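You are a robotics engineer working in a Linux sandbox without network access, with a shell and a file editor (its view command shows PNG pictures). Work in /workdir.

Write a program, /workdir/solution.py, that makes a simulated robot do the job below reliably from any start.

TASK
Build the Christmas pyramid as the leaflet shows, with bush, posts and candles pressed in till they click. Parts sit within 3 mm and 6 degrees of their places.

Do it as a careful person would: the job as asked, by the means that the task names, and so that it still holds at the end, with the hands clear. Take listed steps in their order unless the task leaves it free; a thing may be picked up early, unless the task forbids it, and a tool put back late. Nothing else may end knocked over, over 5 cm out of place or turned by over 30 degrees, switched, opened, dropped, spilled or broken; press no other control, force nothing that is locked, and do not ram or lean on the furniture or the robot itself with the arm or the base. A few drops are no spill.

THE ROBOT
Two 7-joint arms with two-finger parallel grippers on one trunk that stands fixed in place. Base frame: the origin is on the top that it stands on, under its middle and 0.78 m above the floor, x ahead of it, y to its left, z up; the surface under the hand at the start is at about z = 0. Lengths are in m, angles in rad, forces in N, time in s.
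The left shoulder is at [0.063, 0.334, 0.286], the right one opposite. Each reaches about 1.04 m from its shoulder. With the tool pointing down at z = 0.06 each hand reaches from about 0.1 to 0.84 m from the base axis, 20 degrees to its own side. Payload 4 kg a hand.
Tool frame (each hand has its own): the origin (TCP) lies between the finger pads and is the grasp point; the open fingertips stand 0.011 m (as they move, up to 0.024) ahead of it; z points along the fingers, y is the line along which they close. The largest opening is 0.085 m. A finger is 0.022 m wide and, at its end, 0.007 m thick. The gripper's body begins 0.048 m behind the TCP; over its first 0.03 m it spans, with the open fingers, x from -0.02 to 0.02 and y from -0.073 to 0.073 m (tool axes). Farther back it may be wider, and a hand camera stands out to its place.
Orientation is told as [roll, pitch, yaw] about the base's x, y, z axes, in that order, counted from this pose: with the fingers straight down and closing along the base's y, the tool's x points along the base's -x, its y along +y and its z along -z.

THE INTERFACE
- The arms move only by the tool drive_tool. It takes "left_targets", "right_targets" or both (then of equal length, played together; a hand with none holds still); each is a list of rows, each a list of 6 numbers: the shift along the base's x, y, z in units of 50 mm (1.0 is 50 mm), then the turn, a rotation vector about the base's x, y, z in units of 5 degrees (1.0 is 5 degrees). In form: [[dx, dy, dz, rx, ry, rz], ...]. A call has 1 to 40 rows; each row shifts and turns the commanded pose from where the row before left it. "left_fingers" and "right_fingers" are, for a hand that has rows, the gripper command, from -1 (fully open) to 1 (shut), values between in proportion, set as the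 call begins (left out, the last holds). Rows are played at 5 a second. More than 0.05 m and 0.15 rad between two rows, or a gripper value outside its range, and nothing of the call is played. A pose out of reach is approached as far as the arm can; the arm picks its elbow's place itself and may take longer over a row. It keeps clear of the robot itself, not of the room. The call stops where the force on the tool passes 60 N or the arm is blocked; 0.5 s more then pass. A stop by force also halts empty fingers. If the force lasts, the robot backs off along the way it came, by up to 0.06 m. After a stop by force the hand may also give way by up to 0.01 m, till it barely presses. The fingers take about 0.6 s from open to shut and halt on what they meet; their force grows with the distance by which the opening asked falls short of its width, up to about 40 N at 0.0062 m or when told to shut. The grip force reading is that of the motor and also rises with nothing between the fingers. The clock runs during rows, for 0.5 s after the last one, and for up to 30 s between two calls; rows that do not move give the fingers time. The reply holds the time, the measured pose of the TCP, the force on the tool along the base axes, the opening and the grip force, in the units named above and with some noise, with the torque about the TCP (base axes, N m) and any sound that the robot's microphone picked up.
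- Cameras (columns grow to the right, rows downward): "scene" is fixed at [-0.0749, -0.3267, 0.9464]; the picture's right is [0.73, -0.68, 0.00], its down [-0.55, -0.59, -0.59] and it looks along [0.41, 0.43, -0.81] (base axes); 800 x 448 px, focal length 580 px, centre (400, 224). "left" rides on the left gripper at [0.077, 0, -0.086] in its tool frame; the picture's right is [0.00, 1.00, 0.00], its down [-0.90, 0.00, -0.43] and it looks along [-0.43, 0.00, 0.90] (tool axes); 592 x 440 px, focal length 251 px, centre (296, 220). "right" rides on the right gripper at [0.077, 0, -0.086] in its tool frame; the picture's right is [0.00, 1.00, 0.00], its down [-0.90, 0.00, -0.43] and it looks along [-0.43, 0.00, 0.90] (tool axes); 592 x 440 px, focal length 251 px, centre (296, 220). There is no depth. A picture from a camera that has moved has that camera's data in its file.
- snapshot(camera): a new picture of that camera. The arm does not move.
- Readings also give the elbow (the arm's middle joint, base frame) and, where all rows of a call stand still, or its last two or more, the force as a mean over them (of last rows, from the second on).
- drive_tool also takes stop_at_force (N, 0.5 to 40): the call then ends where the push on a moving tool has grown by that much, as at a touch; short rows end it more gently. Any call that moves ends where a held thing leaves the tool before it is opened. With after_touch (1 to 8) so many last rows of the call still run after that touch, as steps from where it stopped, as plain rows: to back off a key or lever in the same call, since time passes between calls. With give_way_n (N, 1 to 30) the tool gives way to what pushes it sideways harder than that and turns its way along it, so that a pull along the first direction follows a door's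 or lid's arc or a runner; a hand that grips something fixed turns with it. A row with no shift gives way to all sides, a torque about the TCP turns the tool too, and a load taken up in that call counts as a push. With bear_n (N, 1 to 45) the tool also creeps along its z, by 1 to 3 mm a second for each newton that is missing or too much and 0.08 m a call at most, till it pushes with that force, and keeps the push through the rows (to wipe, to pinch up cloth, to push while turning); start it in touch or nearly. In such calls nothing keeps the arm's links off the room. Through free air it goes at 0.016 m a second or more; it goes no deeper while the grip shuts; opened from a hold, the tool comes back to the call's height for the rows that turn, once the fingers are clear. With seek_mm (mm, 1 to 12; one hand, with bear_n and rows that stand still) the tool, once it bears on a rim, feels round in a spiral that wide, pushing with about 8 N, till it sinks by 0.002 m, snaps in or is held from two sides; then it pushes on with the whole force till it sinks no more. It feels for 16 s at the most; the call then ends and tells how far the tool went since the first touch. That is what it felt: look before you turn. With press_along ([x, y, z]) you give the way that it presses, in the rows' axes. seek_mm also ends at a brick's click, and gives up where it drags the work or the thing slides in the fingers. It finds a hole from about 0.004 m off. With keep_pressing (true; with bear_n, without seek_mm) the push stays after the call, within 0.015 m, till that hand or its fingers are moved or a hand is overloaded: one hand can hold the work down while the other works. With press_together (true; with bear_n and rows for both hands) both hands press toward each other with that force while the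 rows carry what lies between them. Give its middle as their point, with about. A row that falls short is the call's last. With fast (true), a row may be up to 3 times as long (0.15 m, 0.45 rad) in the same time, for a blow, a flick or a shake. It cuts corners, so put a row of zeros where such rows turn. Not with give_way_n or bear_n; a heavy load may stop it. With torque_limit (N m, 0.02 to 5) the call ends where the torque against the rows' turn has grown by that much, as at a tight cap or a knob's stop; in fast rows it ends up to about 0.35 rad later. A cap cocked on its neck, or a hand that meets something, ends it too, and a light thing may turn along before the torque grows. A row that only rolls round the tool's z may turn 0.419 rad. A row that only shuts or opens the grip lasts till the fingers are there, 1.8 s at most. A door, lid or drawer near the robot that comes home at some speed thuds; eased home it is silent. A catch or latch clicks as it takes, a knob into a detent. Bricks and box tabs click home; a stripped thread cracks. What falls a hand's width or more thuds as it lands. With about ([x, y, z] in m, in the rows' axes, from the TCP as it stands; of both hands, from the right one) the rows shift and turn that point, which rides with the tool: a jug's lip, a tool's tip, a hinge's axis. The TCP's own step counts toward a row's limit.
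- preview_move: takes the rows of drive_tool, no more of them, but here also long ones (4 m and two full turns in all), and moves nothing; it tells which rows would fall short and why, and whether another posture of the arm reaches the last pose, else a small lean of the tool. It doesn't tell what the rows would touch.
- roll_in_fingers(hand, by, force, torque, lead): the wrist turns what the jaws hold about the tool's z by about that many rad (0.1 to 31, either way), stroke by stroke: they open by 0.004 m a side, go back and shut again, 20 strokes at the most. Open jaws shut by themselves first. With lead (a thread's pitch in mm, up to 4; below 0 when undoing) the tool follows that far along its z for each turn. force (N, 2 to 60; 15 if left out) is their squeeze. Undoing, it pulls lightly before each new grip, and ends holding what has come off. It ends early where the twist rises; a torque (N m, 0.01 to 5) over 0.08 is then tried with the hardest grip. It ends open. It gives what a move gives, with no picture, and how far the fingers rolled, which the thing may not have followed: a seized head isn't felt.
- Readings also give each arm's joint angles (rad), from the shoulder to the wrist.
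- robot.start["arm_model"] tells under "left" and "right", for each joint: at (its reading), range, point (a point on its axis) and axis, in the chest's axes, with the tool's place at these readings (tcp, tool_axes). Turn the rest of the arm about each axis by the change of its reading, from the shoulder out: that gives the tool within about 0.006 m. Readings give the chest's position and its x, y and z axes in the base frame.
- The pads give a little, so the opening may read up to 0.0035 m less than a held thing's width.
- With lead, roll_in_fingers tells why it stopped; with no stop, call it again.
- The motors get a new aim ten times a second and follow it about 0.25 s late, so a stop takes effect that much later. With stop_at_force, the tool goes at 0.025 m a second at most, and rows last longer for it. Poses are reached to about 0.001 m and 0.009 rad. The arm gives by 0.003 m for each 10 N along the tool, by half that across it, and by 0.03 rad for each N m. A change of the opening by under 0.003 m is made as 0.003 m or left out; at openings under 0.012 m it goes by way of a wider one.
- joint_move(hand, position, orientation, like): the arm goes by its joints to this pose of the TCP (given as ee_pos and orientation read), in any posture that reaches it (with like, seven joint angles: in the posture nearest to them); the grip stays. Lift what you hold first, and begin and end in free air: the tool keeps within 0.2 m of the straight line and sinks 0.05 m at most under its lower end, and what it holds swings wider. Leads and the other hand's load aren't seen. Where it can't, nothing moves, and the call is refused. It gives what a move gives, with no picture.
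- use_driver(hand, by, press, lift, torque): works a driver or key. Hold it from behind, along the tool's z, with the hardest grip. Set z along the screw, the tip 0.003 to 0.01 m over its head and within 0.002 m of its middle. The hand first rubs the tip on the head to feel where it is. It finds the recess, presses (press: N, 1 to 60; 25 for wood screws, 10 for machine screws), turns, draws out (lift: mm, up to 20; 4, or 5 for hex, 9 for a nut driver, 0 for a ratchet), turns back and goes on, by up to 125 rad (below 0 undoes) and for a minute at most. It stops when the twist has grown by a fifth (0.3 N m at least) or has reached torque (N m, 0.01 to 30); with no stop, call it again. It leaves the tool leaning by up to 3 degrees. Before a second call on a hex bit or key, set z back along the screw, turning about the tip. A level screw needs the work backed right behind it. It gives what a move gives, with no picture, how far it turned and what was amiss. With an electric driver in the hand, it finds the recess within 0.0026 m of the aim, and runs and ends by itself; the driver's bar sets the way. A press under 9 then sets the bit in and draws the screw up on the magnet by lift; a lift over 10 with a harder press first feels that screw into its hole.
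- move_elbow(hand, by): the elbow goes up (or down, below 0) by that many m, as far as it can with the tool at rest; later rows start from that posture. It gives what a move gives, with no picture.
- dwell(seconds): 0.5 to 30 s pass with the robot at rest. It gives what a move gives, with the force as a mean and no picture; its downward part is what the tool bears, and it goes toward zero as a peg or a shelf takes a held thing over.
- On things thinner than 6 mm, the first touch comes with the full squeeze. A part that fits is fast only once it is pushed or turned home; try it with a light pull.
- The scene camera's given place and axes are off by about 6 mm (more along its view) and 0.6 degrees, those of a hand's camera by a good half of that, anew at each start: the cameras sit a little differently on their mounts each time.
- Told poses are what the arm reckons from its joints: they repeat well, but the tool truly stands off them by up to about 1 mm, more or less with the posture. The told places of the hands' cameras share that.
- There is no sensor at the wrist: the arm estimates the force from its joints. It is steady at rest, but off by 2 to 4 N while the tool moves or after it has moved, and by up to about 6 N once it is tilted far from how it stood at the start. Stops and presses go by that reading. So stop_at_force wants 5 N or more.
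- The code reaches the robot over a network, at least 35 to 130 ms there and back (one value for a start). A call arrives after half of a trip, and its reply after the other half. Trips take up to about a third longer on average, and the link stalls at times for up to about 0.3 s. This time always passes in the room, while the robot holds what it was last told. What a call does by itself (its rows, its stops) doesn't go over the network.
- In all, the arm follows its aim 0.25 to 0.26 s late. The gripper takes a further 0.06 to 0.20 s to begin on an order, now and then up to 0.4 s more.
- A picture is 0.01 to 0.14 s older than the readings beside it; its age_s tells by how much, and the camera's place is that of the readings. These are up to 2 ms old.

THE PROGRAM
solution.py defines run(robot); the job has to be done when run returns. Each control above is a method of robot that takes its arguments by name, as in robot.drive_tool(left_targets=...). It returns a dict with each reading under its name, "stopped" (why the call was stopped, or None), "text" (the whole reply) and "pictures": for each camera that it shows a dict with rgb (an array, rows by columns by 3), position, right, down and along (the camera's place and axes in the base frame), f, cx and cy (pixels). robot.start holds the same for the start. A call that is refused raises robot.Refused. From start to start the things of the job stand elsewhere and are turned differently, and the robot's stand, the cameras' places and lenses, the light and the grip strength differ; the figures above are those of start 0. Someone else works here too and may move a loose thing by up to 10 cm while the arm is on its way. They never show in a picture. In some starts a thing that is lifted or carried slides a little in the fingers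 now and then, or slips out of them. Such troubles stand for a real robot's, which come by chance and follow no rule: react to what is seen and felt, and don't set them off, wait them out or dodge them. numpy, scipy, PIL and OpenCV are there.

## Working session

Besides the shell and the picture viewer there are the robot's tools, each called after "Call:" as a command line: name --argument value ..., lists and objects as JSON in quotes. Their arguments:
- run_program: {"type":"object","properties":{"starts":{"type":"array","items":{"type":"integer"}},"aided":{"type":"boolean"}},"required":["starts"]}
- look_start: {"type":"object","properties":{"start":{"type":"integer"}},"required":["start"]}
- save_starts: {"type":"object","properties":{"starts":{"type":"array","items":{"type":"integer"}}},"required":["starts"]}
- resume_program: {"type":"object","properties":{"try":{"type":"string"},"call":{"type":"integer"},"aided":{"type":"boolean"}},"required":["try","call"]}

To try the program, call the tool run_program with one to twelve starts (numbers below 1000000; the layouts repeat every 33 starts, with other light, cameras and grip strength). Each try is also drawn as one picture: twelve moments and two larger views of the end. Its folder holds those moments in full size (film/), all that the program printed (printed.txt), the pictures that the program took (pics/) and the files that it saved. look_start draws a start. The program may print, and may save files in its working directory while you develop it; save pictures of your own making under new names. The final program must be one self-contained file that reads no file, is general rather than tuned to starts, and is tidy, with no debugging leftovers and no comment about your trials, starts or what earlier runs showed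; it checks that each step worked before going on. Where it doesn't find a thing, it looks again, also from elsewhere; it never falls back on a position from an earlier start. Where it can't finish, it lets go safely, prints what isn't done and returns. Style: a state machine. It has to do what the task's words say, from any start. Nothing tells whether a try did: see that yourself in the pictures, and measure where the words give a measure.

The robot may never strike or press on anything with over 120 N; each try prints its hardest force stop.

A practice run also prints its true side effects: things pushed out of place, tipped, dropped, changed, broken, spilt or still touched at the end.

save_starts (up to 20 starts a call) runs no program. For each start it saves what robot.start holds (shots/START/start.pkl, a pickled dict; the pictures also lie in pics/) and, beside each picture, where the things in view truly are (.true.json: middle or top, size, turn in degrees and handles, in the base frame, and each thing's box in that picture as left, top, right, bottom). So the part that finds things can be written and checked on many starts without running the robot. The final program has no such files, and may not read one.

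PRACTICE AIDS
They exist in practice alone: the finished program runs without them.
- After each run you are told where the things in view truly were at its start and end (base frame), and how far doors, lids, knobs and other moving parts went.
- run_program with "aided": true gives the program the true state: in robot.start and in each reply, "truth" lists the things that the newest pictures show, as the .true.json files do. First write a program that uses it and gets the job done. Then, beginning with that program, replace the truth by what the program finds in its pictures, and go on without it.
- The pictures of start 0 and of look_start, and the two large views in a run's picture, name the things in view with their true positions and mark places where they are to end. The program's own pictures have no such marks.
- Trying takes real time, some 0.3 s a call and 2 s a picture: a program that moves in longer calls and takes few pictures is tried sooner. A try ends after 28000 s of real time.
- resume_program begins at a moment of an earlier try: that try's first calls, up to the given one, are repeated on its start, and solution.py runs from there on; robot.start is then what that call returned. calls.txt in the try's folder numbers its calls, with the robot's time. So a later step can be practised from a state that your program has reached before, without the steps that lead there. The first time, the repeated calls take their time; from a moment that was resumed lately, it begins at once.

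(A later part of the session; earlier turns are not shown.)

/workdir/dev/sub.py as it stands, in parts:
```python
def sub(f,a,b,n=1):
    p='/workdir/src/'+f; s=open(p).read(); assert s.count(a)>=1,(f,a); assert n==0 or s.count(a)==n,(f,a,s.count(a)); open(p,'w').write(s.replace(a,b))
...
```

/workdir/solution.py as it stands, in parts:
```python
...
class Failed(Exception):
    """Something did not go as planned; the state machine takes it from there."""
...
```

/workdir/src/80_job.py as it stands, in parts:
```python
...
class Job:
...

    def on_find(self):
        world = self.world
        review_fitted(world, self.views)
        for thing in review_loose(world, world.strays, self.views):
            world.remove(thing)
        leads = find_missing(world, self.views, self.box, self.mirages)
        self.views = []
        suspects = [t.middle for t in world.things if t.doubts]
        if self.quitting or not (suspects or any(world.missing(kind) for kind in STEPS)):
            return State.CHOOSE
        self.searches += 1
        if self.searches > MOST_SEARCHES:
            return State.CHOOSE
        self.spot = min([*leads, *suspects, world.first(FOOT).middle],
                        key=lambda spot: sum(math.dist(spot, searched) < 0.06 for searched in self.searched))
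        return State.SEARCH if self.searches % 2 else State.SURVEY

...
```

```bash
cd /workdir && grep -A28 "EXCEPTION" runs/040_start329/log.txt | cut -c1-170 | head -40; grep -n "as_euler\|def roll_pitch_yaw" -A2 src/*.py dev/harness.py | cut -c1-170; grep -n "reduceat" -B22 -A8 src/*.py | cut -c1-170
```

```text
836/1455 EXCEPTION Traceback (most recent call last):
  File "solution.py", line 2374, in run
    state = getattr(self, "on_" + (state if self.strain < 1.1 else State.FINISH).name.lower())()
  File "solution.py", line 2596, in on_find
    leads = find_missing(world, self.views, self.box, self.mirages)
  File "solution.py", line 2296, in find_missing
    known = leaners(world, model, views, others) + perchers(world, model, views, box, others)
                                                   ~~~~~~~~^^^^^^^^^^^^^^^^^^^^^^^^^^^^^^^^^^
  File "solution.py", line 2284, in perchers
    return [fit for fit in search(kind, views, box, world, others, guess=perched_guesses) if fit.score > FOUND + 0.08]
                           ~~~~~~^^^^^^^^^^^^^^^^^^^^^^^^^^^^^^^^^^^^^^^^^^^^^^^^^^^^^^^^
  File "solution.py", line 999, in search
    for score, place in sorted(guess(kind, views, maps, box, world), key=lambda guess: -guess[0]):
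                        ~~~~~~^^^^^^^^^^^^^^^^^^^^^^^^^^^^^^^^^^^^^^^^^^^^^^^^^^^^^^^^^^^^^^^^^^^
  File "solution.py", line 967, in perched_guesses
    free = distances(points, [world.mat, *world.bodies()]) > 2 * MM
           ~~~~~~~~~^^^^^^^^^^^^^^^^^^^^^^^^^^^^^^^^^^^^^^
  File "solution.py", line 399, in distances
    return np.min([shape.distance(carry(inverse(place), points)) for shape, place in bodies], 0)
                   ~~~~~~~~~~~~~~^^^^^^^^^^^^^^^^^^^^^^^^^^^^^^^
  File "solution.py", line 359, in distance
    return np.maximum.reduceat(points @ self.normals.T - self.reaches, self.firsts, 1).min(1)
           ~~~~~~~~~~~~~~~~~~~^^^^^^^^^^^^^^^^^^^^^^^^^^^^^^^^^^^^^^^^^^^^^^^^^^^^^^^^
IndexError: index 108 out-of-bounds in maximum.reduceat [0, 101)

836/1455 ~said find: index 108 out-of-bounds in maximum.reduceat [0, 101)
836/1455 FAILED FIND index 108 out-of-bounds in maximum.reduceat [0, 101)
836/1455 ~cost 4.86 2.43 2.43
836/1455 PLAN vane right seat None cost 2.43 2.43 grasp (115 -13 38 52 -34 23) take (498 -80 41 0 0 124) 0 put (498 -80 41 0 0 124) 0
src/10_geometry.py:101:def roll_pitch_yaw(r):
src/10_geometry.py-102-    pitch = math.atan2(-r[2, 0], math.hypot(r[0, 0], r[1, 0]))
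src/10_geometry.py-103-    return [math.atan2(r[2, 1], r[2, 2]), pitch, math.atan2(r[1, 0], r[0, 0])]
--
dev/harness.py:19:def eul(T): return np.r_[T[:3, 3] * 1000, Rotation.from_matrix(T[:3, :3]).as_euler('xyz') / DEG]
dev/harness.py:20:def tooleul(T): return np.r_[T[:3, 3] * 1000, Rotation.from_matrix(T[:3, :3] @ DOWN).as_euler('xyz') / DEG].round().astype(int).tolist()
dev/harness.py-21-def show(tag, v, items, others=(), c=None, size=360):
dev/harness.py-22-    sh, T = items[-1]; half = max(0.035, min(sh.radius * 1.15, 0.09)) if c is None else 0.045
src/30_shapes.py-106-    """A rigid thing made of convex solids."""
src/30_shapes.py-107-
src/30_shapes.py-108-    def __init__(self, solids, spacing=2.0, paint=None):
src/30_shapes.py-109-        self.solids, spacing = solids, spacing * MM
src/30_shapes.py-110-        edges = [(e, s.paint) for s in solids for e in s.edges(spacing)]
src/30_shapes.py-111-        flanks = [(s.flanks(spacing), s.paint) for s in solids]
src/30_shapes.py-112-        self.edges = np.concatenate([e for e, _ in edges])
src/30_shapes.py-113-        self.flanks = np.concatenate([f for f, _ in flanks])
src/30_shapes.py-114-        self.paints = np.array([p for rows, p in edges + flanks + flanks for _ in rows])
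src/30_shapes.py-115-        self.palette, counts = np.unique(self.paints, return_counts=True)
src/30_shapes.py-116-        self.main_paint = paint or self.palette[counts.argmax()]
src/30_shapes.py-117-        planes = [s.planes() for s in solids]
src/30_shapes.py-118-        self.normals = np.concatenate([n for n, _ in planes])
src/30_shapes.py-119-        self.reaches = np.concatenate([r for _, r in planes])
src/30_shapes.py-120-        self.firsts = np.cumsum([0] + [len(r) for _, r in planes[:-1]])
src/30_shapes.py-121-        self.skin, self.sparse = (np.concatenate([s.skin(pitch) for s in solids]) for pitch in (5 * MM, 20 * MM))
src/30_shapes.py-122-        self.hulls = [s.skin(8 * MM) for s in solids]
src/30_shapes.py-123-        self.middle = (self.skin.min(0) + self.skin.max(0)) / 2
src/30_shapes.py-124-        self.radius = np.linalg.norm(self.skin - self.middle, axis=1).max()
src/30_shapes.py-125-
src/30_shapes.py-126-    def distance(self, points):
src/30_shapes.py-127-        """A lower bound of each point's distance from the shape; negative inside."""
src/30_shapes.py:128:        return np.maximum.reduceat(points @ self.normals.T - self.reaches, self.firsts, 1).min(1)
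src/30_shapes.py-129-
src/30_shapes.py-130-    def hides(self, points, eye):
src/30_shapes.py-131-        """Whether the shape stands between each point and the eye."""
src/30_shapes.py-132-        ray = eye - points
src/30_shapes.py-133-        depth = self.reaches - 0.15 * MM - points @ self.normals.T
src/30_shapes.py-134-        rate = ray @ self.normals.T
src/30_shapes.py-135-        cross = depth / np.where(abs(rate) < 1e-12, 1e-12, rate)
src/30_shapes.py:136:        enter = np.maximum.reduceat(np.where(rate < -1e-12, cross, 0), self.firsts, 1)
src/30_shapes.py:137:        leave = np.minimum.reduceat(np.where(rate < -1e-12, 1, cross), self.firsts, 1)
src/30_shapes.py-138-        return (np.maximum(enter, 0) < np.minimum(leave, 1)).any(1)
src/30_shapes.py-139-
src/30_shapes.py-140-    def contour(self, eye):
src/30_shapes.py-141-        """Edge points that an eye sees, with tangents, outward directions (zero on creases) and paints."""
src/30_shapes.py-142-        point, tangent, n1, n2 = self.edges.transpose(1, 0, 2)
src/30_shapes.py-143-        front1, front2 = ((eye - point) * n1).sum(1) > 0, ((eye - point) * n2).sum(1) > 0
src/30_shapes.py-144-        points, tangents, seen = [point], [tangent], [front1 | front2]
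src/30_shapes.py-145-        outward = [(n1 + n2) * (front1 != front2)[:, None]]
```

View /workdir/runs/040_start328/film.png

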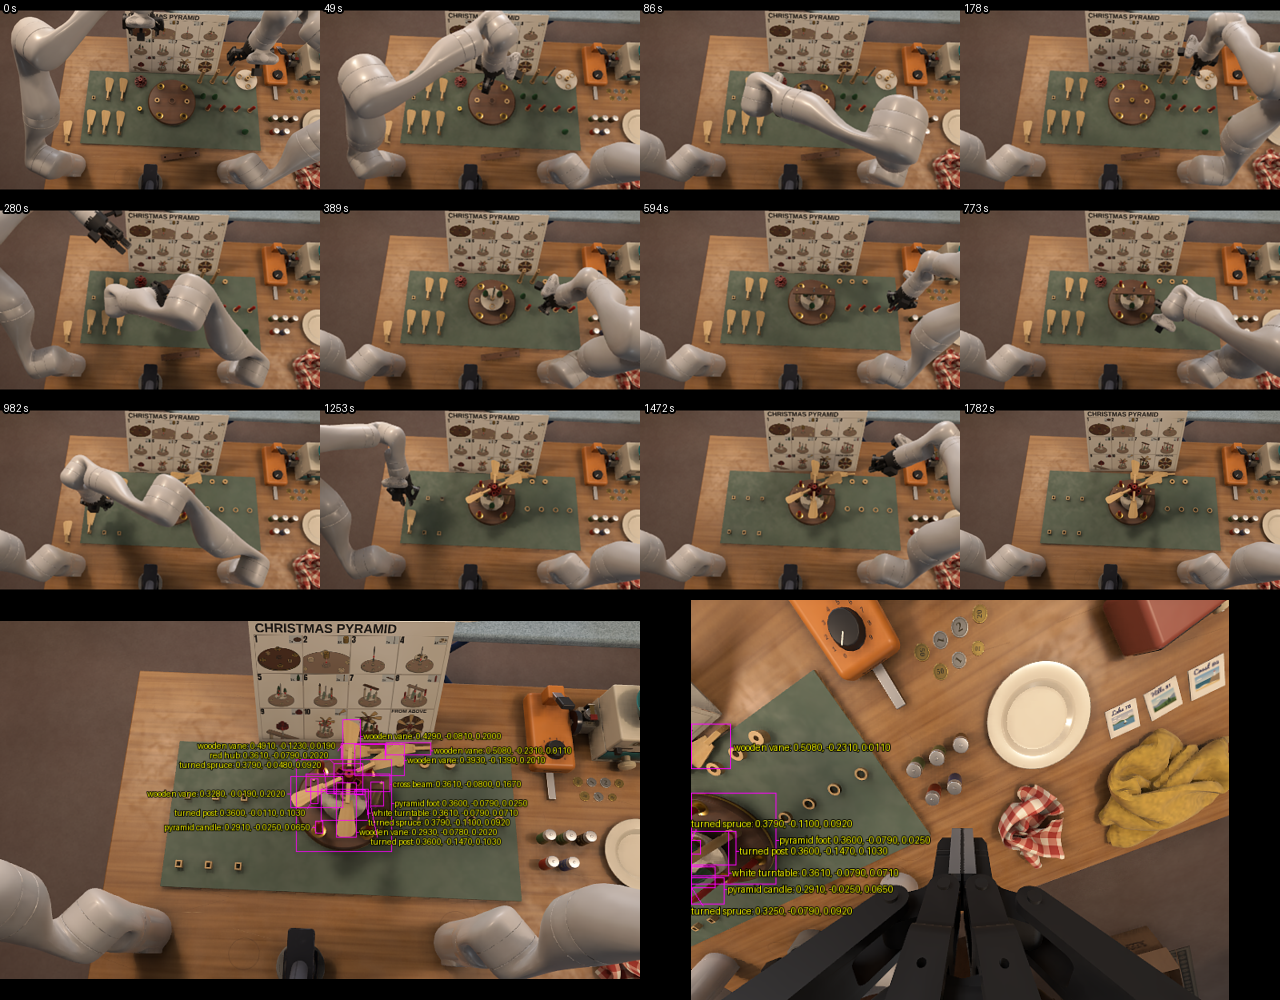

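```bash
cd /workdir && grep -n "def perched_guesses" -B3 -A36 src/58_search.py | cut -c1-150; grep -n "def perchers" -A14 src/75_measure.py | cut -c1-150; grep -n "^def carry" -A4 src/10_geometry.py
```

```text
179-                yield scores[lie].max(), shifted(places[lie], SHIFTS[scores[lie].argmax()])
180-
181-
182:def perched_guesses(kind, views, maps, box, world):
183-    """Scores and poses for a part that leans or lies on others: first its paint has to agree, then its edges."""
184-    shape, cell, rim = kind.shape, 4 * MM, math.ceil(kind.shape.radius / (4 * MM)) + 1
185-    grid = np.stack(np.mgrid[box[0]:box[1]:cell, box[2]:box[3]:cell, cell:0.17:cell], -1)
186-    shown = [view.shows(grid) for view in views]
187-    votes = sum(seen * view.paint_at(shape.main_paint, grid) for view, seen in zip(views, shown))
188-    votes /= np.maximum(sum(shown), 2)
189-    points = grid[votes > 0.5]
190-    free = distances(points, [world.mat, *world.bodies()]) > 2 * MM
191-    votes[votes > 0.5] *= free & (world.zone_room(points) > -5 * MM) & (points[:, 2] > MAT_TOP)
192-    votes = np.pad(ndimage.maximum_filter(votes, 3) > 0.5, rim)
193-    strides, inner = np.array(votes.strides), (slice(rim, -rim),) * 3
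194-    painted_cells = ndimage.binary_dilation(votes, iterations=3)[inner]
195-    cells, middle = (np.argwhere(painted_cells) + rim) @ strides, grid[painted_cells]
196-    probes, _, paints = sketch(shape, (1, 1, 3))
197-    probes = probes[shape.palette[paints] == shape.main_paint][::3]
198-    for place in tumbles(kind):
199-        alive, misses = np.arange(len(cells)), np.zeros(len(cells), np.int8)
200-        for offset in (carry(place, probes) / cell).round().astype(int) @ strides:
201-            misses = misses + ~votes.ravel()[cells[alive] + offset]
202-            alive, misses = alive[misses <= len(probes) // 5], misses[misses <= len(probes) // 5]
203-        if len(alive):
204-            centre = middle[alive].mean(0)
205-            places, shifts = shifted(place, centre)[None], middle[alive] - centre
206-            scores = np.mean([edge_scores(shape, view, maps(view), places, shifts)[0] for view in views], 0)
207-            yield scores.max(), shifted(places[0], shifts[scores.argmax()])
208-
209-
210-def endless(kind, fit, views, others):
211-    """Whether a fit of the spindle lies along a mere stripe, which goes on beyond its ends."""
212-    spread = [0.7 * MM] * 3 + [0.5 * DEG] * 3
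213-    here, *beyond = (refine(kind.shape, fit.place @ pose(way * Z), views, spread, others, (1.5, 1, 0.8))
214-                     for way in (0, 0.05, -0.05))
215-    return lean_of(fit.place) > 45 * DEG and best_fit(beyond).score > 0.84 * here.score
216-
217-
218-def search(kind, views, box, world, others=(), count=1, known=(), guess=resting_guesses):
197:def perchers(world, kind, views, box, others):
198-    """Fits for a kind of part that has come to rest on others, if the box is small enough for such a search."""
199-    if kind not in STEPS or box[3] - box[2] > 0.5:
200-        return []
201-    return [fit for fit in search(kind, views, box, world, others, guess=perched_guesses) if fit.score > FOUND + 0.08]
202-
203-
204-def find_missing(world, views, box, mirages):
205-    """Adds the missing parts that the views show; gives the places of matches too poor to be believed."""
206-    leads = []
207-    for kind in (TURNTABLE, HUB, BEAM, POST, SPINDLE, CANDLE, SPRUCE, VANE, BUSH, VANE_HOLDER):
208-        for model in (stood(kind), kind) if kind in STANDS else (kind,):
209-            wanted, doubted = world.missing(kind), [t for t in world.all(kind) if t.doubted]
210-            if not wanted:
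211-                break
60:def carry(t, points):
61-    return np.asarray(points) @ t[:3, :3].T + t[:3, 3]
62-
63-
64-def shifted(t, by):
```

```bash
cd /workdir && python3 - <<'EOF'
import sys; sys.path.insert(0,'dev')
from sub import sub
sub('src/80_job.py', '''    def on_find(self):
        world = self.world
''', '''    def on_find(self):
        world = self.world
        if not self.views:
            raise Failed("there was no place to look from")
''')
EOF
./build.sh dev 99 && (OMP_NUM_THREADS=1 timeout 280 python3 dev/dryall.py 034_start212 2>&1 | tail -3 | cut -c1-200 & OMP_NUM_THREADS=1 timeout 280 python3 dev/dryall.py 034_start215 2>&1 | tail -3 | cut -c1-200; wait)
./build.sh && awk 'length($0)>120' solution.py; grep -nE "#dev|log\(|show\(|truth|checkpoint|traceback|open\(" solution.py; python3 -m pyflakes solution.py 2>/dev/null; head -32 solution.py; cp solution.py data/final_v12.py; rm -rf data/src_v12; cp -r src data/src_v12
```

```text
3002 solution.py
8 UNWATCHED 0.80
the pyramid is built
sim 763 cpu 46 calls 437
34 no side view the right hand has no clear way
the pyramid is built
sim 791 cpu 59 calls 447
2864 solution.py
551:# Ranges of log(red / green), log(green / blue) and log(brightness) for each paint.
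567:    level = np.log(rgb + np.float32(4))
569:                     np.log(rgb.mean(-1, dtype=np.float32) + 4)], -1)
1204:    def open(self, opening):
1602:                merit = np.log(np.linalg.det(told)) + 2 * min(0.5, sees(helper, tool, rim, []))
2504:        self.hand.open(stance.opening)
2615:        self.hand.open(take.opening)
2850:                hand.open(hand.opening + 0.012)
"""Builds the Christmas pyramid in the leaflet's order.

The parts are found and measured by fitting their shapes to the edges in the hand cameras' pictures. A planner picks
the hand, the grasp and the way for each, and the state machine at the end of the file (Job) carries that out, checks
each step and takes up again what has slipped or been moved. Lengths are in m unless it says otherwise.
"""

import enum
import functools
import heapq
import itertools
import math
import re
from dataclasses import dataclass, field, replace

import cv2
import numpy as np
from scipy import ndimage
from scipy.spatial.transform import Rotation

MM = 0.001
DEG = math.pi / 180
X, Y, Z = np.eye(3)
HANDS = ("left", "right")
DOWN = np.diag([-1.0, 1.0, -1.0])


# ---------------------------------------------------------------- rigid motions

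def unit(v):
    v = np.asarray(v, float)
    return v / np.maximum(np.linalg.norm(v, axis=-1, keepdims=True), 1e-12)
Traceback (most recent call last):
  File "<stdin>", line 3, in <module>
  File "/workdir/dev/sub.py", line 2, in sub
    p='/workdir/src/'+f; s=open(p).read(); assert s.count(a)>=1,(f,a); assert n==0 or s.count(a)==n,(f,a,s.count(a)); open(p,'w').write(s.replace(a,b))
                           ~~~~^^^
FileNotFoundError: [Errno 2] No such file or directory: '/workdir/src/src/80_job.py'
```

```bash
cd /workdir && python3 - <<'EOF'
import sys; sys.path.insert(0,'dev')
from sub import sub
sub('80_job.py', '''    def on_find(self):
        world = self.world
''', '''    def on_find(self):
        world = self.world
        if not self.views:
            raise Failed("there was no place to look from")
''')
EOF
grep -n "no place to look" -B3 -A2 src/80_job.py
./build.sh dev 99 && (OMP_NUM_THREADS=1 timeout 280 python3 dev/dryall.py 034_start213 2>&1 | tail -2 | cut -c1-200 & OMP_NUM_THREADS=1 timeout 280 python3 dev/dryall.py 034_start218 2>&1 | tail -2 | cut -c1-200; wait)
./build.sh && awk 'length($0)>120' solution.py; grep -c "no place to look" solution.py; cp solution.py data/final_v12.py; rm -rf data/src_v12; cp -r src data/src_v12
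```

```text
284-    def on_find(self):
285-        world = self.world
286-        if not self.views:
287:            raise Failed("there was no place to look from")
288-        review_fitted(world, self.views)
289-        for thing in review_loose(world, world.strays, self.views):
3004 solution.py
the pyramid is built
sim 829 cpu 51 calls 468
the pyramid is built
sim 805 cpu 54 calls 460
2866 solution.py
1
```

Call:
run_program --starts '[412,413,414,415,416,417,418,419,420,421,422,423]'

```text
start 412: the program ran to its end; ended at 1163 s after 736 calls; force stops 0; side effects: none; picture: runs/041_start412/film.png
truly, at the start (base frame, m): pyramid foot middle [0.36, 0.12, 0.025], turned -90.0 degrees; steel spindle middle [0.47, -0.13, 0.097], turned -90.0 degrees; white turntable middle [0.486, -0.229, 0.023], turned 3.0 degrees; turned spruce middle [0.402, -0.032, 0.038], turned -90.0 degrees; turned spruce middle [0.402, -0.084, 0.038], turned -90.0 degrees; turned spruce middle [0.242, -0.169, 0.038], turned 164.0 degrees; cross beam middle [0.163, 0.053, 0.015], turned -72.0 degrees; red hub middle [0.455, 0.27, 0.027], turned -90.0 degrees; wooden vane middle [0.253, 0.482, 0.022], turned -90.0 degrees; wooden vane middle [0.253, 0.416, 0.022], turned -90.0 degrees; wooden vane middle [0.253, 0.35, 0.022], turned -90.0 degrees; wooden vane middle [0.501, 0.517, 0.007], turned -141.0 degrees; wooden vane middle [0.262, 0.575, 0.007], turned 132.0 degrees; wooden vane middle [0.413, 0.35, 0.022], turned -90.0 degrees; brass bush middle [0.301, 0.287, 0.021], turned 39.0 degrees; turned post middle [0.47, -0.01, 0.083], turned -90.0 degrees
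truly, at the end (base frame, m): pyramid foot middle [0.36, 0.12, 0.025], turned -90.0 degrees; white turntable middle [0.361, 0.12, 0.071], turned -90.0 degrees; turned spruce middle [0.325, 0.12, 0.092], turned -101.0 degrees; turned spruce middle [0.378, 0.089, 0.092], turned 0.0 degrees; cross beam middle [0.361, 0.12, 0.167], turned -90.0 degrees; red hub middle [0.36, 0.12, 0.202], turned -89.0 degrees; wooden vane middle [0.394, 0.179, 0.201], turned -29.0 degrees; wooden vane middle [0.428, 0.121, 0.201], turned -89.0 degrees; wooden vane middle [0.292, 0.119, 0.201], turned 91.0 degrees; wooden vane middle [0.327, 0.061, 0.201], turned 151.0 degrees; wooden vane middle [0.325, 0.179, 0.201], turned 31.0 degrees; wooden vane middle [0.395, 0.062, 0.201], turned -149.0 degrees; turned post middle [0.36, 0.188, 0.103], turned -17.0 degrees; turned post middle [0.36, 0.052, 0.103], turned -94.0 degrees; pyramid candle middle [0.291, 0.066, 0.065], turned -109.0 degrees; pyramid candle middle [0.429, 0.174, 0.065], turned 49.0 degrees
the pyramid is built

start 413: the program ran to its end; ended at 1459 s after 853 calls; force stops 0; side effects: none; picture: runs/041_start413/film.png
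truly, at the start (base frame, m): pyramid foot middle [0.36, -0.08, 0.025], turned -90.0 degrees; steel spindle middle [0.47, -0.33, 0.097], turned -90.0 degrees; white turntable middle [0.477, -0.423, 0.023], turned -88.0 degrees; turned spruce middle [0.402, -0.232, 0.038], turned -90.0 degrees; turned spruce middle [0.402, -0.284, 0.038], turned -90.0 degrees; turned spruce middle [0.218, -0.416, 0.038], turned 79.0 degrees; cross beam middle [0.163, -0.055, 0.015], turned -66.0 degrees; red hub middle [0.455, 0.07, 0.027], turned -90.0 degrees; wooden vane middle [0.429, 0.384, 0.007], turned 9.0 degrees; wooden vane middle [0.253, 0.216, 0.022], turned -90.0 degrees; wooden vane middle [0.253, 0.15, 0.022], turned -90.0 degrees; wooden vane middle [0.413, 0.282, 0.022], turned -90.0 degrees; wooden vane middle [0.413, 0.216, 0.022], turned -90.0 degrees; wooden vane middle [0.413, 0.15, 0.022], turned -90.0 degrees; brass bush middle [0.257, 0.101, 0.021], turned -169.0 degrees; turned post middle [0.47, -0.21, 0.083], turned -90.0 degrees
truly, at the end (base frame, m): pyramid foot middle [0.361, -0.08, 0.025], turned -90.0 degrees; steel spindle middle [0.361, -0.079, 0.12], turned -16.0 degrees; white turntable middle [0.361, -0.079, 0.071], turned -91.0 degrees; turned spruce middle [0.325, -0.079, 0.092], turned -60.0 degrees; turned spruce middle [0.379, -0.111, 0.092], turned -76.0 degrees; turned spruce middle [0.38, -0.049, 0.092], turned 168.0 degrees; cross beam middle [0.361, -0.08, 0.167], turned -90.0 degrees; red hub middle [0.361, -0.079, 0.202], turned -90.0 degrees; wooden vane middle [0.326, -0.138, 0.202], turned 150.0 degrees; wooden vane middle [0.394, -0.139, 0.201], turned -150.0 degrees; wooden vane middle [0.395, -0.021, 0.201], turned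 -30.0 degrees; wooden vane middle [0.293, -0.079, 0.202], turned 90.0 degrees; wooden vane middle [0.429, -0.08, 0.201], turned -90.0 degrees; wooden vane middle [0.327, -0.02, 0.201], turned 30.0 degrees; turned post middle [0.361, -0.012, 0.103], turned -32.0 degrees; turned post middle [0.361, -0.148, 0.103], turned -73.0 degrees
align: the vane slipped out
approach: the vane is not where it was
the pyramid is built

start 414: the program ran to its end; ended at 1311 s after 787 calls; force stops 0; side effects: none; picture: runs/041_start414/film.png
truly, at the start (base frame, m): pyramid foot middle [0.36, -0.08, 0.025], turned -90.0 degrees; steel spindle middle [0.47, -0.33, 0.097], turned -90.0 degrees; white turntable middle [0.519, -0.425, 0.021], turned 16.0 degrees; turned spruce middle [0.402, -0.232, 0.038], turned -90.0 degrees; turned spruce middle [0.402, -0.284, 0.038], turned -90.0 degrees; turned spruce middle [0.237, -0.357, 0.038], turned 124.0 degrees; cross beam middle [0.15, -0.048, 0.013], turned -80.0 degrees; red hub middle [0.455, 0.07, 0.027], turned -90.0 degrees; wooden vane middle [0.284, 0.364, 0.007], turned -127.0 degrees; wooden vane middle [0.253, 0.216, 0.022], turned -90.0 degrees; wooden vane middle [0.135, 0.221, 0.008], turned -9.0 degrees; wooden vane middle [0.436, 0.396, 0.007], turned 18.0 degrees; wooden vane middle [0.413, 0.216, 0.022], turned -90.0 degrees; wooden vane middle [0.413, 0.15, 0.022], turned -90.0 degrees; brass bush middle [0.265, 0.109, 0.021], turned 10.0 degrees; turned post middle [0.47, -0.21, 0.083], turned -90.0 degrees
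truly, at the end (base frame, m): pyramid foot middle [0.36, -0.08, 0.025], turned -90.0 degrees; steel spindle middle [0.36, -0.08, 0.12], turned -44.0 degrees; white turntable middle [0.361, -0.08, 0.071], turned -90.0 degrees; turned spruce middle [0.325, -0.08, 0.092], turned -112.0 degrees; turned spruce middle [0.379, -0.111, 0.092], turned -75.0 degrees; turned spruce middle [0.379, -0.048, 0.092], turned 172.0 degrees; cross beam middle [0.36, -0.08, 0.167], turned -90.0 degrees; red hub middle [0.36, -0.08, 0.202], turned -90.0 degrees; wooden vane middle [0.327, -0.02, 0.201], turned 30.0 degrees; wooden vane middle [0.326, -0.138, 0.201], turned 150.0 degrees; wooden vane middle [0.394, -0.021, 0.201], turned -30.0 degrees; wooden vane middle [0.428, -0.08, 0.202], turned -90.0 degrees; wooden vane middle [0.292, -0.079, 0.201], turned 90.0 degrees; wooden vane middle [0.393, -0.139, 0.202], turned -150.0 degrees; turned post middle [0.36, -0.148, 0.103], turned -96.0 degrees; turned post middle [0.36, -0.012, 0.103], turned -54.0 degrees
the pyramid is built

start 415: the program ran to its end; ended at 1095 s after 721 calls; force stops 0; side effects: none; picture: runs/041_start415/film.png
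truly, at the start (base frame, m): pyramid foot middle [0.36, -0.08, 0.025], turned -90.0 degrees; steel spindle middle [0.47, -0.33, 0.097], turned -90.0 degrees; white turntable middle [0.503, -0.455, 0.023], turned -90.0 degrees; turned spruce middle [0.402, -0.232, 0.038], turned -90.0 degrees; turned spruce middle [0.402, -0.284, 0.038], turned -90.0 degrees; turned spruce middle [0.242, -0.402, 0.038], turned -25.0 degrees; cross beam middle [0.107, -0.08, 0.006], turned -82.0 degrees; red hub middle [0.424, 0.073, 0.027], turned 176.0 degrees; wooden vane middle [0.274, 0.374, 0.007], turned 131.0 degrees; wooden vane middle [0.253, 0.216, 0.022], turned -90.0 degrees; wooden vane middle [0.253, 0.15, 0.022], turned -90.0 degrees; wooden vane middle [0.507, 0.36, 0.008], turned -163.0 degrees; wooden vane middle [0.463, 0.231, 0.012], turned 92.0 degrees; wooden vane middle [0.413, 0.15, 0.022], turned -90.0 degrees; brass bush middle [0.345, 0.097, 0.021], turned -75.0 degrees; turned post middle [0.47, -0.21, 0.083], turned -90.0 degrees
truly, at the end (base frame, m): pyramid foot middle [0.36, -0.08, 0.025], turned -90.0 degrees; white turntable middle [0.361, -0.08, 0.071], turned -91.0 degrees; turned spruce middle [0.325, -0.079, 0.092], turned -89.0 degrees; turned spruce middle [0.378, -0.111, 0.092], turned -75.0 degrees; cross beam middle [0.36, -0.079, 0.167], turned -90.0 degrees; red hub middle [0.361, -0.08, 0.202], turned 149.0 degrees; wooden vane middle [0.325, -0.138, 0.202], turned 149.0 degrees; wooden vane middle [0.328, -0.02, 0.201], turned 29.0 degrees; wooden vane middle [0.429, -0.081, 0.2], turned -91.0 degrees; wooden vane middle [0.293, -0.079, 0.202], turned 89.0 degrees; wooden vane middle [0.396, -0.022, 0.201], turned -31.0 degrees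; wooden vane middle [0.393, -0.139, 0.201], turned -151.0 degrees; turned post middle [0.36, -0.148, 0.103], turned -72.0 degrees; turned post middle [0.36, -0.012, 0.103], turned -11.0 degrees; pyramid candle middle [0.43, -0.025, 0.065], turned -83.0 degrees; pyramid candle middle [0.291, -0.025, 0.065], turned 44.0 degrees
the pyramid is built

start 416: the program ran to its end; ended at 1291 s after 795 calls; force stops 0; side effects: none; picture: runs/041_start416/film.png
truly, at the start (base frame, m): pyramid foot middle [0.36, 0.12, 0.025], turned -90.0 degrees; steel spindle middle [0.47, -0.13, 0.097], turned -90.0 degrees; white turntable middle [0.442, -0.223, 0.023], turned -90.0 degrees; turned spruce middle [0.377, -0.028, 0.038], turned -99.0 degrees; turned spruce middle [0.421, -0.051, 0.038], turned 2.0 degrees; turned spruce middle [0.281, -0.184, 0.038], turned -8.0 degrees; cross beam middle [0.104, 0.237, 0.011], turned 9.0 degrees; red hub middle [0.455, 0.27, 0.027], turned -90.0 degrees; wooden vane middle [0.253, 0.482, 0.022], turned -90.0 degrees; wooden vane middle [0.253, 0.416, 0.022], turned -90.0 degrees; wooden vane middle [0.253, 0.35, 0.022], turned -90.0 degrees; wooden vane middle [0.207, 0.587, 0.007], turned 56.0 degrees; wooden vane middle [0.413, 0.416, 0.022], turned -90.0 degrees; wooden vane middle [0.413, 0.35, 0.022], turned -90.0 degrees; brass bush middle [0.355, 0.294, 0.021], turned -50.0 degrees; turned post middle [0.47, -0.01, 0.083], turned -90.0 degrees
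truly, at the end (base frame, m): pyramid foot middle [0.36, 0.12, 0.025], turned -90.0 degrees; steel spindle middle [0.36, 0.12, 0.12], turned -44.0 degrees; white turntable middle [0.361, 0.12, 0.071], turned 31.0 degrees; turned spruce middle [0.378, 0.151, 0.092], turned 157.0 degrees; turned spruce middle [0.325, 0.119, 0.092], turned -14.0 degrees; turned spruce middle [0.379, 0.089, 0.092], turned 24.0 degrees; cross beam middle [0.36, 0.12, 0.167], turned -90.0 degrees; red hub middle [0.361, 0.12, 0.202], turned 152.0 degrees; wooden vane middle [0.329, 0.06, 0.201], turned 152.0 degrees; wooden vane middle [0.397, 0.062, 0.2], turned -148.0 degrees; wooden vane middle [0.392, 0.18, 0.201], turned -28.0 degrees; wooden vane middle [0.324, 0.177, 0.202], turned 32.0 degrees; wooden vane middle [0.293, 0.117, 0.202], turned 92.0 degrees; wooden vane middle [0.428, 0.122, 0.2], turned -88.0 degrees; turned post middle [0.36, 0.188, 0.103], turned -47.0 degrees; turned post middle [0.36, 0.052, 0.103], turned -145.0 degrees
the pyramid is built

start 417: the program ran to its end; ended at 1395 s after 840 calls; force stops 0; side effects: none; picture: runs/041_start417/film.png
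truly, at the start (base frame, m): pyramid foot middle [0.36, -0.08, 0.025], turned -90.0 degrees; steel spindle middle [0.47, -0.33, 0.097], turned -90.0 degrees; white turntable middle [0.442, -0.423, 0.023], turned -90.0 degrees; turned spruce middle [0.402, -0.232, 0.038], turned -90.0 degrees; turned spruce middle [0.421, -0.288, 0.038], turned 78.0 degrees; turned spruce middle [0.267, -0.491, 0.029], turned -125.0 degrees; cross beam middle [0.165, -0.165, 0.015], turned 50.0 degrees; red hub middle [0.455, 0.07, 0.027], turned -90.0 degrees; wooden vane middle [0.253, 0.282, 0.022], turned -90.0 degrees; wooden vane middle [0.253, 0.216, 0.022], turned -90.0 degrees; wooden vane middle [0.253, 0.15, 0.022], turned -90.0 degrees; wooden vane middle [0.257, 0.373, 0.007], turned -97.0 degrees; wooden vane middle [0.477, 0.371, 0.007], turned -77.0 degrees; wooden vane middle [0.413, 0.15, 0.022], turned -90.0 degrees; brass bush middle [0.255, 0.093, 0.021], turned 88.0 degrees; turned post middle [0.47, -0.21, 0.083], turned -90.0 degrees
truly, at the end (base frame, m): pyramid foot middle [0.36, -0.08, 0.025], turned -90.0 degrees; steel spindle middle [0.36, -0.08, 0.12], turned 42.0 degrees; white turntable middle [0.361, -0.08, 0.071], turned -89.0 degrees; turned spruce middle [0.379, -0.11, 0.092], turned 58.0 degrees; turned spruce middle [0.378, -0.049, 0.092], turned -148.0 degrees; turned spruce middle [0.325, -0.08, 0.092], turned -71.0 degrees; cross beam middle [0.36, -0.079, 0.167], turned -90.0 degrees; red hub middle [0.361, -0.08, 0.202], turned -90.0 degrees; wooden vane middle [0.429, -0.08, 0.2], turned -90.0 degrees; wooden vane middle [0.326, -0.138, 0.202], turned 150.0 degrees; wooden vane middle [0.326, -0.021, 0.201], turned 30.0 degrees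; wooden vane middle [0.293, -0.08, 0.202], turned 90.0 degrees; wooden vane middle [0.395, -0.021, 0.201], turned -30.0 degrees; wooden vane middle [0.395, -0.138, 0.201], turned -150.0 degrees; turned post middle [0.36, -0.012, 0.103], turned -84.0 degrees; turned post middle [0.36, -0.148, 0.103], turned -101.0 degrees
grasp: the bush slipped out
align: the bush slipped out
the pyramid is built

start 418: the program ran to its end; ended at 1289 s after 790 calls; force stops 0; side effects: none; picture: runs/041_start418/film.png
truly, at the start (base frame, m): pyramid foot middle [0.36, 0.02, 0.025], turned -90.0 degrees; steel spindle middle [0.47, -0.23, 0.097], turned -90.0 degrees; white turntable middle [0.508, -0.32, 0.023], turned 95.0 degrees; turned spruce middle [0.402, -0.132, 0.038], turned -90.0 degrees; turned spruce middle [0.402, -0.184, 0.038], turned -90.0 degrees; turned spruce middle [0.293, -0.207, 0.038], turned -46.0 degrees; cross beam middle [0.207, -0.097, 0.015], turned -81.0 degrees; red hub middle [0.455, 0.17, 0.027], turned -90.0 degrees; wooden vane middle [0.212, 0.467, 0.011], turned -174.0 degrees; wooden vane middle [0.253, 0.316, 0.022], turned -90.0 degrees; wooden vane middle [0.253, 0.25, 0.022], turned -90.0 degrees; wooden vane middle [0.461, 0.424, 0.011], turned 111.0 degrees; wooden vane middle [0.413, 0.316, 0.022], turned -90.0 degrees; wooden vane middle [0.413, 0.25, 0.022], turned -90.0 degrees; brass bush middle [0.27, 0.175, 0.021], turned -90.0 degrees; turned post middle [0.47, -0.11, 0.083], turned -90.0 degrees
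truly, at the end (base frame, m): pyramid foot middle [0.36, 0.021, 0.025], turned -90.0 degrees; white turntable middle [0.361, 0.021, 0.071], turned -88.0 degrees; turned spruce middle [0.38, -0.01, 0.092], turned 58.0 degrees; turned spruce middle [0.325, 0.02, 0.092], turned 166.0 degrees; cross beam middle [0.361, 0.02, 0.167], turned 90.0 degrees; red hub middle [0.36, 0.021, 0.202], turned -87.0 degrees; wooden vane middle [0.398, -0.036, 0.201], turned -147.0 degrees; wooden vane middle [0.293, 0.017, 0.201], turned 93.0 degrees; wooden vane middle [0.428, 0.025, 0.201], turned -87.0 degrees; wooden vane middle [0.323, 0.078, 0.201], turned 33.0 degrees; wooden vane middle [0.33, -0.04, 0.202], turned 153.0 degrees; wooden vane middle [0.391, 0.082, 0.201], turned -27.0 degrees; turned post middle [0.36, 0.089, 0.103], turned -63.0 degrees; turned post middle [0.36, -0.047, 0.103], turned -15.0 degrees; pyramid candle middle [0.43, -0.033, 0.065], turned -87.0 degrees; pyramid candle middle [0.291, 0.075, 0.065], turned -2.0 degrees
grasp: the vane slipped out
the pyramid is built

start 419: the program ran to its end; ended at 1258 s after 805 calls; force stops 0; side effects: none; picture: runs/041_start419/film.png
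truly, at the start (base frame, m): pyramid foot middle [0.36, 0.12, 0.025], turned -90.0 degrees; steel spindle middle [0.47, -0.13, 0.097], turned -90.0 degrees; white turntable middle [0.442, -0.223, 0.023], turned -90.0 degrees; turned spruce middle [0.38, -0.022, 0.038], turned 170.0 degrees; turned spruce middle [0.402, -0.084, 0.038], turned -90.0 degrees; turned spruce middle [0.247, -0.119, 0.038], turned -178.0 degrees; cross beam middle [0.162, 0.149, 0.015], turned -96.0 degrees; red hub middle [0.419, 0.279, 0.027], turned 15.0 degrees; wooden vane middle [0.19, 0.565, 0.007], turned 112.0 degrees; wooden vane middle [0.253, 0.416, 0.022], turned -90.0 degrees; wooden vane middle [0.253, 0.35, 0.022], turned -90.0 degrees; wooden vane middle [0.346, 0.543, 0.007], turned 73.0 degrees; wooden vane middle [0.413, 0.416, 0.022], turned -90.0 degrees; wooden vane middle [0.413, 0.35, 0.022], turned -90.0 degrees; brass bush middle [0.325, 0.302, 0.021], turned 103.0 degrees; turned post middle [0.47, -0.01, 0.083], turned -90.0 degrees
truly, at the end (base frame, m): pyramid foot middle [0.361, 0.12, 0.025], turned -90.0 degrees; steel spindle middle [0.361, 0.12, 0.12], turned -15.0 degrees; white turntable middle [0.361, 0.12, 0.071], turned 30.0 degrees; turned spruce middle [0.325, 0.12, 0.092], turned -40.0 degrees; turned spruce middle [0.379, 0.152, 0.092], turned 120.0 degrees; turned spruce middle [0.379, 0.089, 0.092], turned -147.0 degrees; cross beam middle [0.361, 0.12, 0.167], turned -90.0 degrees; red hub middle [0.361, 0.12, 0.202], turned 30.0 degrees; wooden vane middle [0.293, 0.12, 0.2], turned 90.0 degrees; wooden vane middle [0.327, 0.179, 0.201], turned 30.0 degrees; wooden vane middle [0.395, 0.061, 0.201], turned -150.0 degrees; wooden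 vane middle [0.395, 0.179, 0.202], turned -30.0 degrees; wooden vane middle [0.327, 0.061, 0.201], turned 150.0 degrees; wooden vane middle [0.429, 0.12, 0.202], turned -90.0 degrees; turned post middle [0.361, 0.052, 0.103], turned -106.0 degrees; turned post middle [0.361, 0.188, 0.103], turned -118.0 degrees
the pyramid is built

start 420: the program ran to its end; ended at 1191 s after 776 calls; force stops 0; side effects: none; picture: runs/041_start420/film.png
truly, at the start (base frame, m): pyramid foot middle [0.36, -0.08, 0.025], turned -90.0 degrees; steel spindle middle [0.47, -0.33, 0.097], turned -90.0 degrees; white turntable middle [0.423, -0.403, 0.023], turned -90.0 degrees; turned spruce middle [0.402, -0.232, 0.038], turned -90.0 degrees; turned spruce middle [0.402, -0.284, 0.038], turned -90.0 degrees; turned spruce middle [0.273, -0.376, 0.038], turned -149.0 degrees; cross beam middle [0.147, -0.162, 0.013], turned -119.0 degrees; red hub middle [0.446, 0.111, 0.027], turned 25.0 degrees; wooden vane middle [0.327, 0.313, 0.011], turned 177.0 degrees; wooden vane middle [0.131, 0.197, 0.007], turned -174.0 degrees; wooden vane middle [0.253, 0.15, 0.022], turned -90.0 degrees; wooden vane middle [0.413, 0.282, 0.022], turned -90.0 degrees; wooden vane middle [0.413, 0.216, 0.022], turned -90.0 degrees; wooden vane middle [0.268, 0.313, 0.011], turned 174.0 degrees; brass bush middle [0.335, 0.079, 0.021], turned 86.0 degrees; turned post middle [0.47, -0.21, 0.083], turned -90.0 degrees
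truly, at the end (base frame, m): pyramid foot middle [0.36, -0.079, 0.025], turned -90.0 degrees; steel spindle middle [0.361, -0.079, 0.12], turned -90.0 degrees; white turntable middle [0.361, -0.079, 0.071], turned -90.0 degrees; turned spruce middle [0.325, -0.08, 0.092], turned -59.0 degrees; turned spruce middle [0.379, -0.11, 0.092], turned -74.0 degrees; turned spruce middle [0.379, -0.048, 0.092], turned -89.0 degrees; cross beam middle [0.361, -0.08, 0.167], turned 90.0 degrees; red hub middle [0.361, -0.079, 0.202], turned -30.0 degrees; wooden vane middle [0.327, -0.021, 0.202], turned 30.0 degrees; wooden vane middle [0.327, -0.138, 0.202], turned 150.0 degrees; wooden vane middle [0.395, -0.138, 0.201], turned -150.0 degrees; wooden vane middle [0.429, -0.079, 0.2], turned -90.0 degrees; wooden vane middle [0.394, -0.02, 0.201], turned -30.0 degrees; wooden vane middle [0.293, -0.08, 0.202], turned 90.0 degrees; turned post middle [0.36, -0.011, 0.103], turned -42.0 degrees; turned post middle [0.36, -0.147, 0.103], turned -49.0 degrees
the pyramid is built

start 421: the program ran to its end; ended at 1229 s after 772 calls; force stops 1, the hardest at 60 N; side effects: none; picture: runs/041_start421/film.png
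truly, at the start (base frame, m): pyramid foot middle [0.36, -0.08, 0.025], turned -90.0 degrees; steel spindle middle [0.47, -0.33, 0.097], turned -90.0 degrees; white turntable middle [0.53, -0.43, 0.02], turned -92.0 degrees; turned spruce middle [0.379, -0.241, 0.038], turned 100.0 degrees; turned spruce middle [0.429, -0.258, 0.038], turned 76.0 degrees; turned spruce middle [0.25, -0.465, 0.038], turned 126.0 degrees; cross beam middle [0.145, -0.034, 0.013], turned 70.0 degrees; red hub middle [0.455, 0.07, 0.027], turned -90.0 degrees; wooden vane middle [0.182, 0.355, 0.011], turned 152.0 degrees; wooden vane middle [0.189, 0.215, 0.018], turned -105.0 degrees; wooden vane middle [0.253, 0.15, 0.022], turned -90.0 degrees; wooden vane middle [0.32, 0.371, 0.008], turned -151.0 degrees; wooden vane middle [0.413, 0.216, 0.022], turned -90.0 degrees; wooden vane middle [0.413, 0.15, 0.022], turned -90.0 degrees; brass bush middle [0.342, 0.07, 0.021], turned -112.0 degrees; turned post middle [0.47, -0.21, 0.083], turned -90.0 degrees
truly, at the end (base frame, m): pyramid foot middle [0.36, -0.079, 0.025], turned -90.0 degrees; white turntable middle [0.361, -0.079, 0.071], turned -88.0 degrees; turned spruce middle [0.38, -0.11, 0.092], turned 58.0 degrees; turned spruce middle [0.325, -0.081, 0.092], turned 79.0 degrees; turned spruce middle [0.378, -0.048, 0.092], turned 156.0 degrees; cross beam middle [0.36, -0.08, 0.167], turned 90.0 degrees; red hub middle [0.36, -0.079, 0.202], turned -88.0 degrees; wooden vane middle [0.324, -0.022, 0.201], turned 32.0 degrees; wooden vane middle [0.428, -0.076, 0.201], turned -88.0 degrees; wooden vane middle [0.397, -0.137, 0.201], turned -148.0 degrees; wooden vane middle [0.329, -0.139, 0.202], turned 152.0 degrees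; wooden vane middle [0.292, -0.082, 0.201], turned 92.0 degrees; wooden vane middle [0.392, -0.019, 0.201], turned -28.0 degrees; turned post middle [0.36, -0.147, 0.103], turned -81.0 degrees; turned post middle [0.36, -0.011, 0.103], turned -44.0 degrees; pyramid candle middle [0.43, -0.025, 0.065], turned -79.0 degrees
the pyramid is built

start 422: the program ran to its end; ended at 1645 s after 926 calls; force stops 0; side effects: none; picture: runs/041_start422/film.png
truly, at the start (base frame, m): pyramid foot middle [0.36, 0.12, 0.025], turned -90.0 degrees; steel spindle middle [0.47, -0.13, 0.097], turned -90.0 degrees; white turntable middle [0.471, -0.224, 0.023], turned -171.0 degrees; turned spruce middle [0.402, -0.032, 0.038], turned -90.0 degrees; turned spruce middle [0.425, -0.083, 0.038], turned -158.0 degrees; turned spruce middle [0.224, -0.131, 0.038], turned 69.0 degrees; cross beam middle [0.158, 0.102, 0.015], turned 41.0 degrees; red hub middle [0.455, 0.27, 0.027], turned -90.0 degrees; wooden vane middle [0.24, 0.525, 0.011], turned -140.0 degrees; wooden vane middle [0.253, 0.416, 0.022], turned -90.0 degrees; wooden vane middle [0.253, 0.35, 0.022], turned -90.0 degrees; wooden vane middle [0.418, 0.573, 0.012], turned 111.0 degrees; wooden vane middle [0.413, 0.416, 0.022], turned -90.0 degrees; wooden vane middle [0.413, 0.35, 0.022], turned -90.0 degrees; brass bush middle [0.27, 0.275, 0.021], turned -90.0 degrees; turned post middle [0.47, -0.01, 0.083], turned -90.0 degrees
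truly, at the end (base frame, m): pyramid foot middle [0.361, 0.12, 0.025], turned -90.0 degrees; steel spindle middle [0.36, 0.121, 0.12], turned -118.0 degrees; white turntable middle [0.361, 0.121, 0.071], turned -89.0 degrees; turned spruce middle [0.379, 0.09, 0.092], turned 30.0 degrees; turned spruce middle [0.325, 0.12, 0.092], turned 165.0 degrees; turned spruce middle [0.378, 0.152, 0.092], turned 160.0 degrees; cross beam middle [0.361, 0.121, 0.167], turned 90.0 degrees; red hub middle [0.36, 0.12, 0.202], turned 150.0 degrees; wooden vane middle [0.292, 0.12, 0.2], turned 90.0 degrees; wooden vane middle [0.394, 0.18, 0.202], turned -30.0 degrees; wooden vane middle [0.428, 0.121, 0.202], turned -90.0 degrees; wooden vane middle [0.326, 0.061, 0.2], turned 150.0 degrees; wooden vane middle [0.395, 0.062, 0.201], turned -150.0 degrees; wooden vane middle [0.326, 0.179, 0.201], turned 30.0 degrees; turned post middle [0.361, 0.188, 0.103], turned -110.0 degrees; turned post middle [0.36, 0.052, 0.103], turned -60.0 degrees
grasp: the fingers missed the bush
approach: the bush is not where it was
approach: the left hand has no clear way
grasp: the fingers missed the vane
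grasp: the fingers missed the vane
approach: the left hand has no clear way
grasp: the fingers missed the vane
grasp: the fingers missed the vane
approach: the left hand has no clear way
grasp: the fingers missed the vane
grasp: the fingers missed the vane
the pyramid is built

start 423: the program ran to its end; ended at 1200 s after 747 calls; force stops 0; side effects: none; picture: runs/041_start423/film.png
truly, at the start (base frame, m): pyramid foot middle [0.36, -0.08, 0.025], turned -90.0 degrees; steel spindle middle [0.47, -0.33, 0.097], turned -90.0 degrees; white turntable middle [0.23, -0.416, 0.023], turned -124.0 degrees; turned spruce middle [0.396, 0.073, 0.038], turned -72.0 degrees; turned spruce middle [0.402, -0.284, 0.038], turned -90.0 degrees; turned spruce middle [0.439, -0.372, 0.038], turned -50.0 degrees; cross beam middle [0.142, -0.024, 0.013], turned 115.0 degrees; red hub middle [0.455, 0.07, 0.027], turned -90.0 degrees; wooden vane middle [0.229, 0.357, 0.011], turned 139.0 degrees; wooden vane middle [0.253, 0.216, 0.022], turned -90.0 degrees; wooden vane middle [0.253, 0.15, 0.022], turned -90.0 degrees; wooden vane middle [0.359, 0.369, 0.012], turned 68.0 degrees; wooden vane middle [0.413, 0.216, 0.022], turned -90.0 degrees; wooden vane middle [0.413, 0.15, 0.022], turned -90.0 degrees; brass bush middle [0.348, 0.102, 0.021], turned -118.0 degrees; turned post middle [0.47, -0.21, 0.083], turned -90.0 degrees
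truly, at the end (base frame, m): pyramid foot middle [0.36, -0.08, 0.025], turned -90.0 degrees; white turntable middle [0.361, -0.08, 0.071], turned -90.0 degrees; turned spruce middle [0.378, -0.111, 0.092], turned -117.0 degrees; turned spruce middle [0.325, -0.08, 0.092], turned 26.0 degrees; cross beam middle [0.36, -0.08, 0.167], turned 91.0 degrees; red hub middle [0.36, -0.08, 0.202], turned -90.0 degrees; wooden vane middle [0.292, -0.08, 0.201], turned 90.0 degrees; wooden vane middle [0.326, -0.021, 0.2], turned 30.0 degrees; wooden vane middle [0.395, -0.138, 0.202], turned -150.0 degrees; wooden vane middle [0.428, -0.079, 0.201], turned -90.0 degrees; wooden vane middle [0.327, -0.139, 0.202], turned 150.0 degrees; wooden vane middle [0.394, -0.02, 0.2], turned -30.0 degrees; turned post middle [0.36, -0.012, 0.103], turned -76.0 degrees; turned post middle [0.361, -0.148, 0.103], turned -74.0 degrees; pyramid candle middle [0.43, -0.025, 0.065], turned -65.0 degrees; pyramid candle middle [0.291, -0.026, 0.065], turned -22.0 degrees
the pyramid is built
```

```bash
cd /workdir && cmp solution.py data/final_v12.py && echo same; ls runs/041_start412 runs/041_start412/film; ls runs/041_start412/pics | tail -8; ls runs/041_start412/pics | wc -l; cat runs/041_start421/printed.txt; grep -n -i "stop" runs/041_start421/calls.txt | grep -iv stop_at_force | head; head -3 runs/041_start421/calls.txt | cut -c1-250
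```

```text
same
runs/041_start412:
calls.txt
film
film.png
pics
printed.txt
solution.py

runs/041_start412/film:
00_0s.png
01_41s.png
02_78s.png
03_145s.png
04_206s.png
05_299s.png
06_382s.png
07_523s.png
08_719s.png
09_892s.png
10_1044s.png
11_1163s.png
783_left.json
783_left.png
785_left.json
785_left.png
787_left.json
787_left.png
789_left.json
789_left.png
344
the pyramid is built
1 8.5 s joint_move
2 13.6 s joint_move
3 13.8 s snapshot
```

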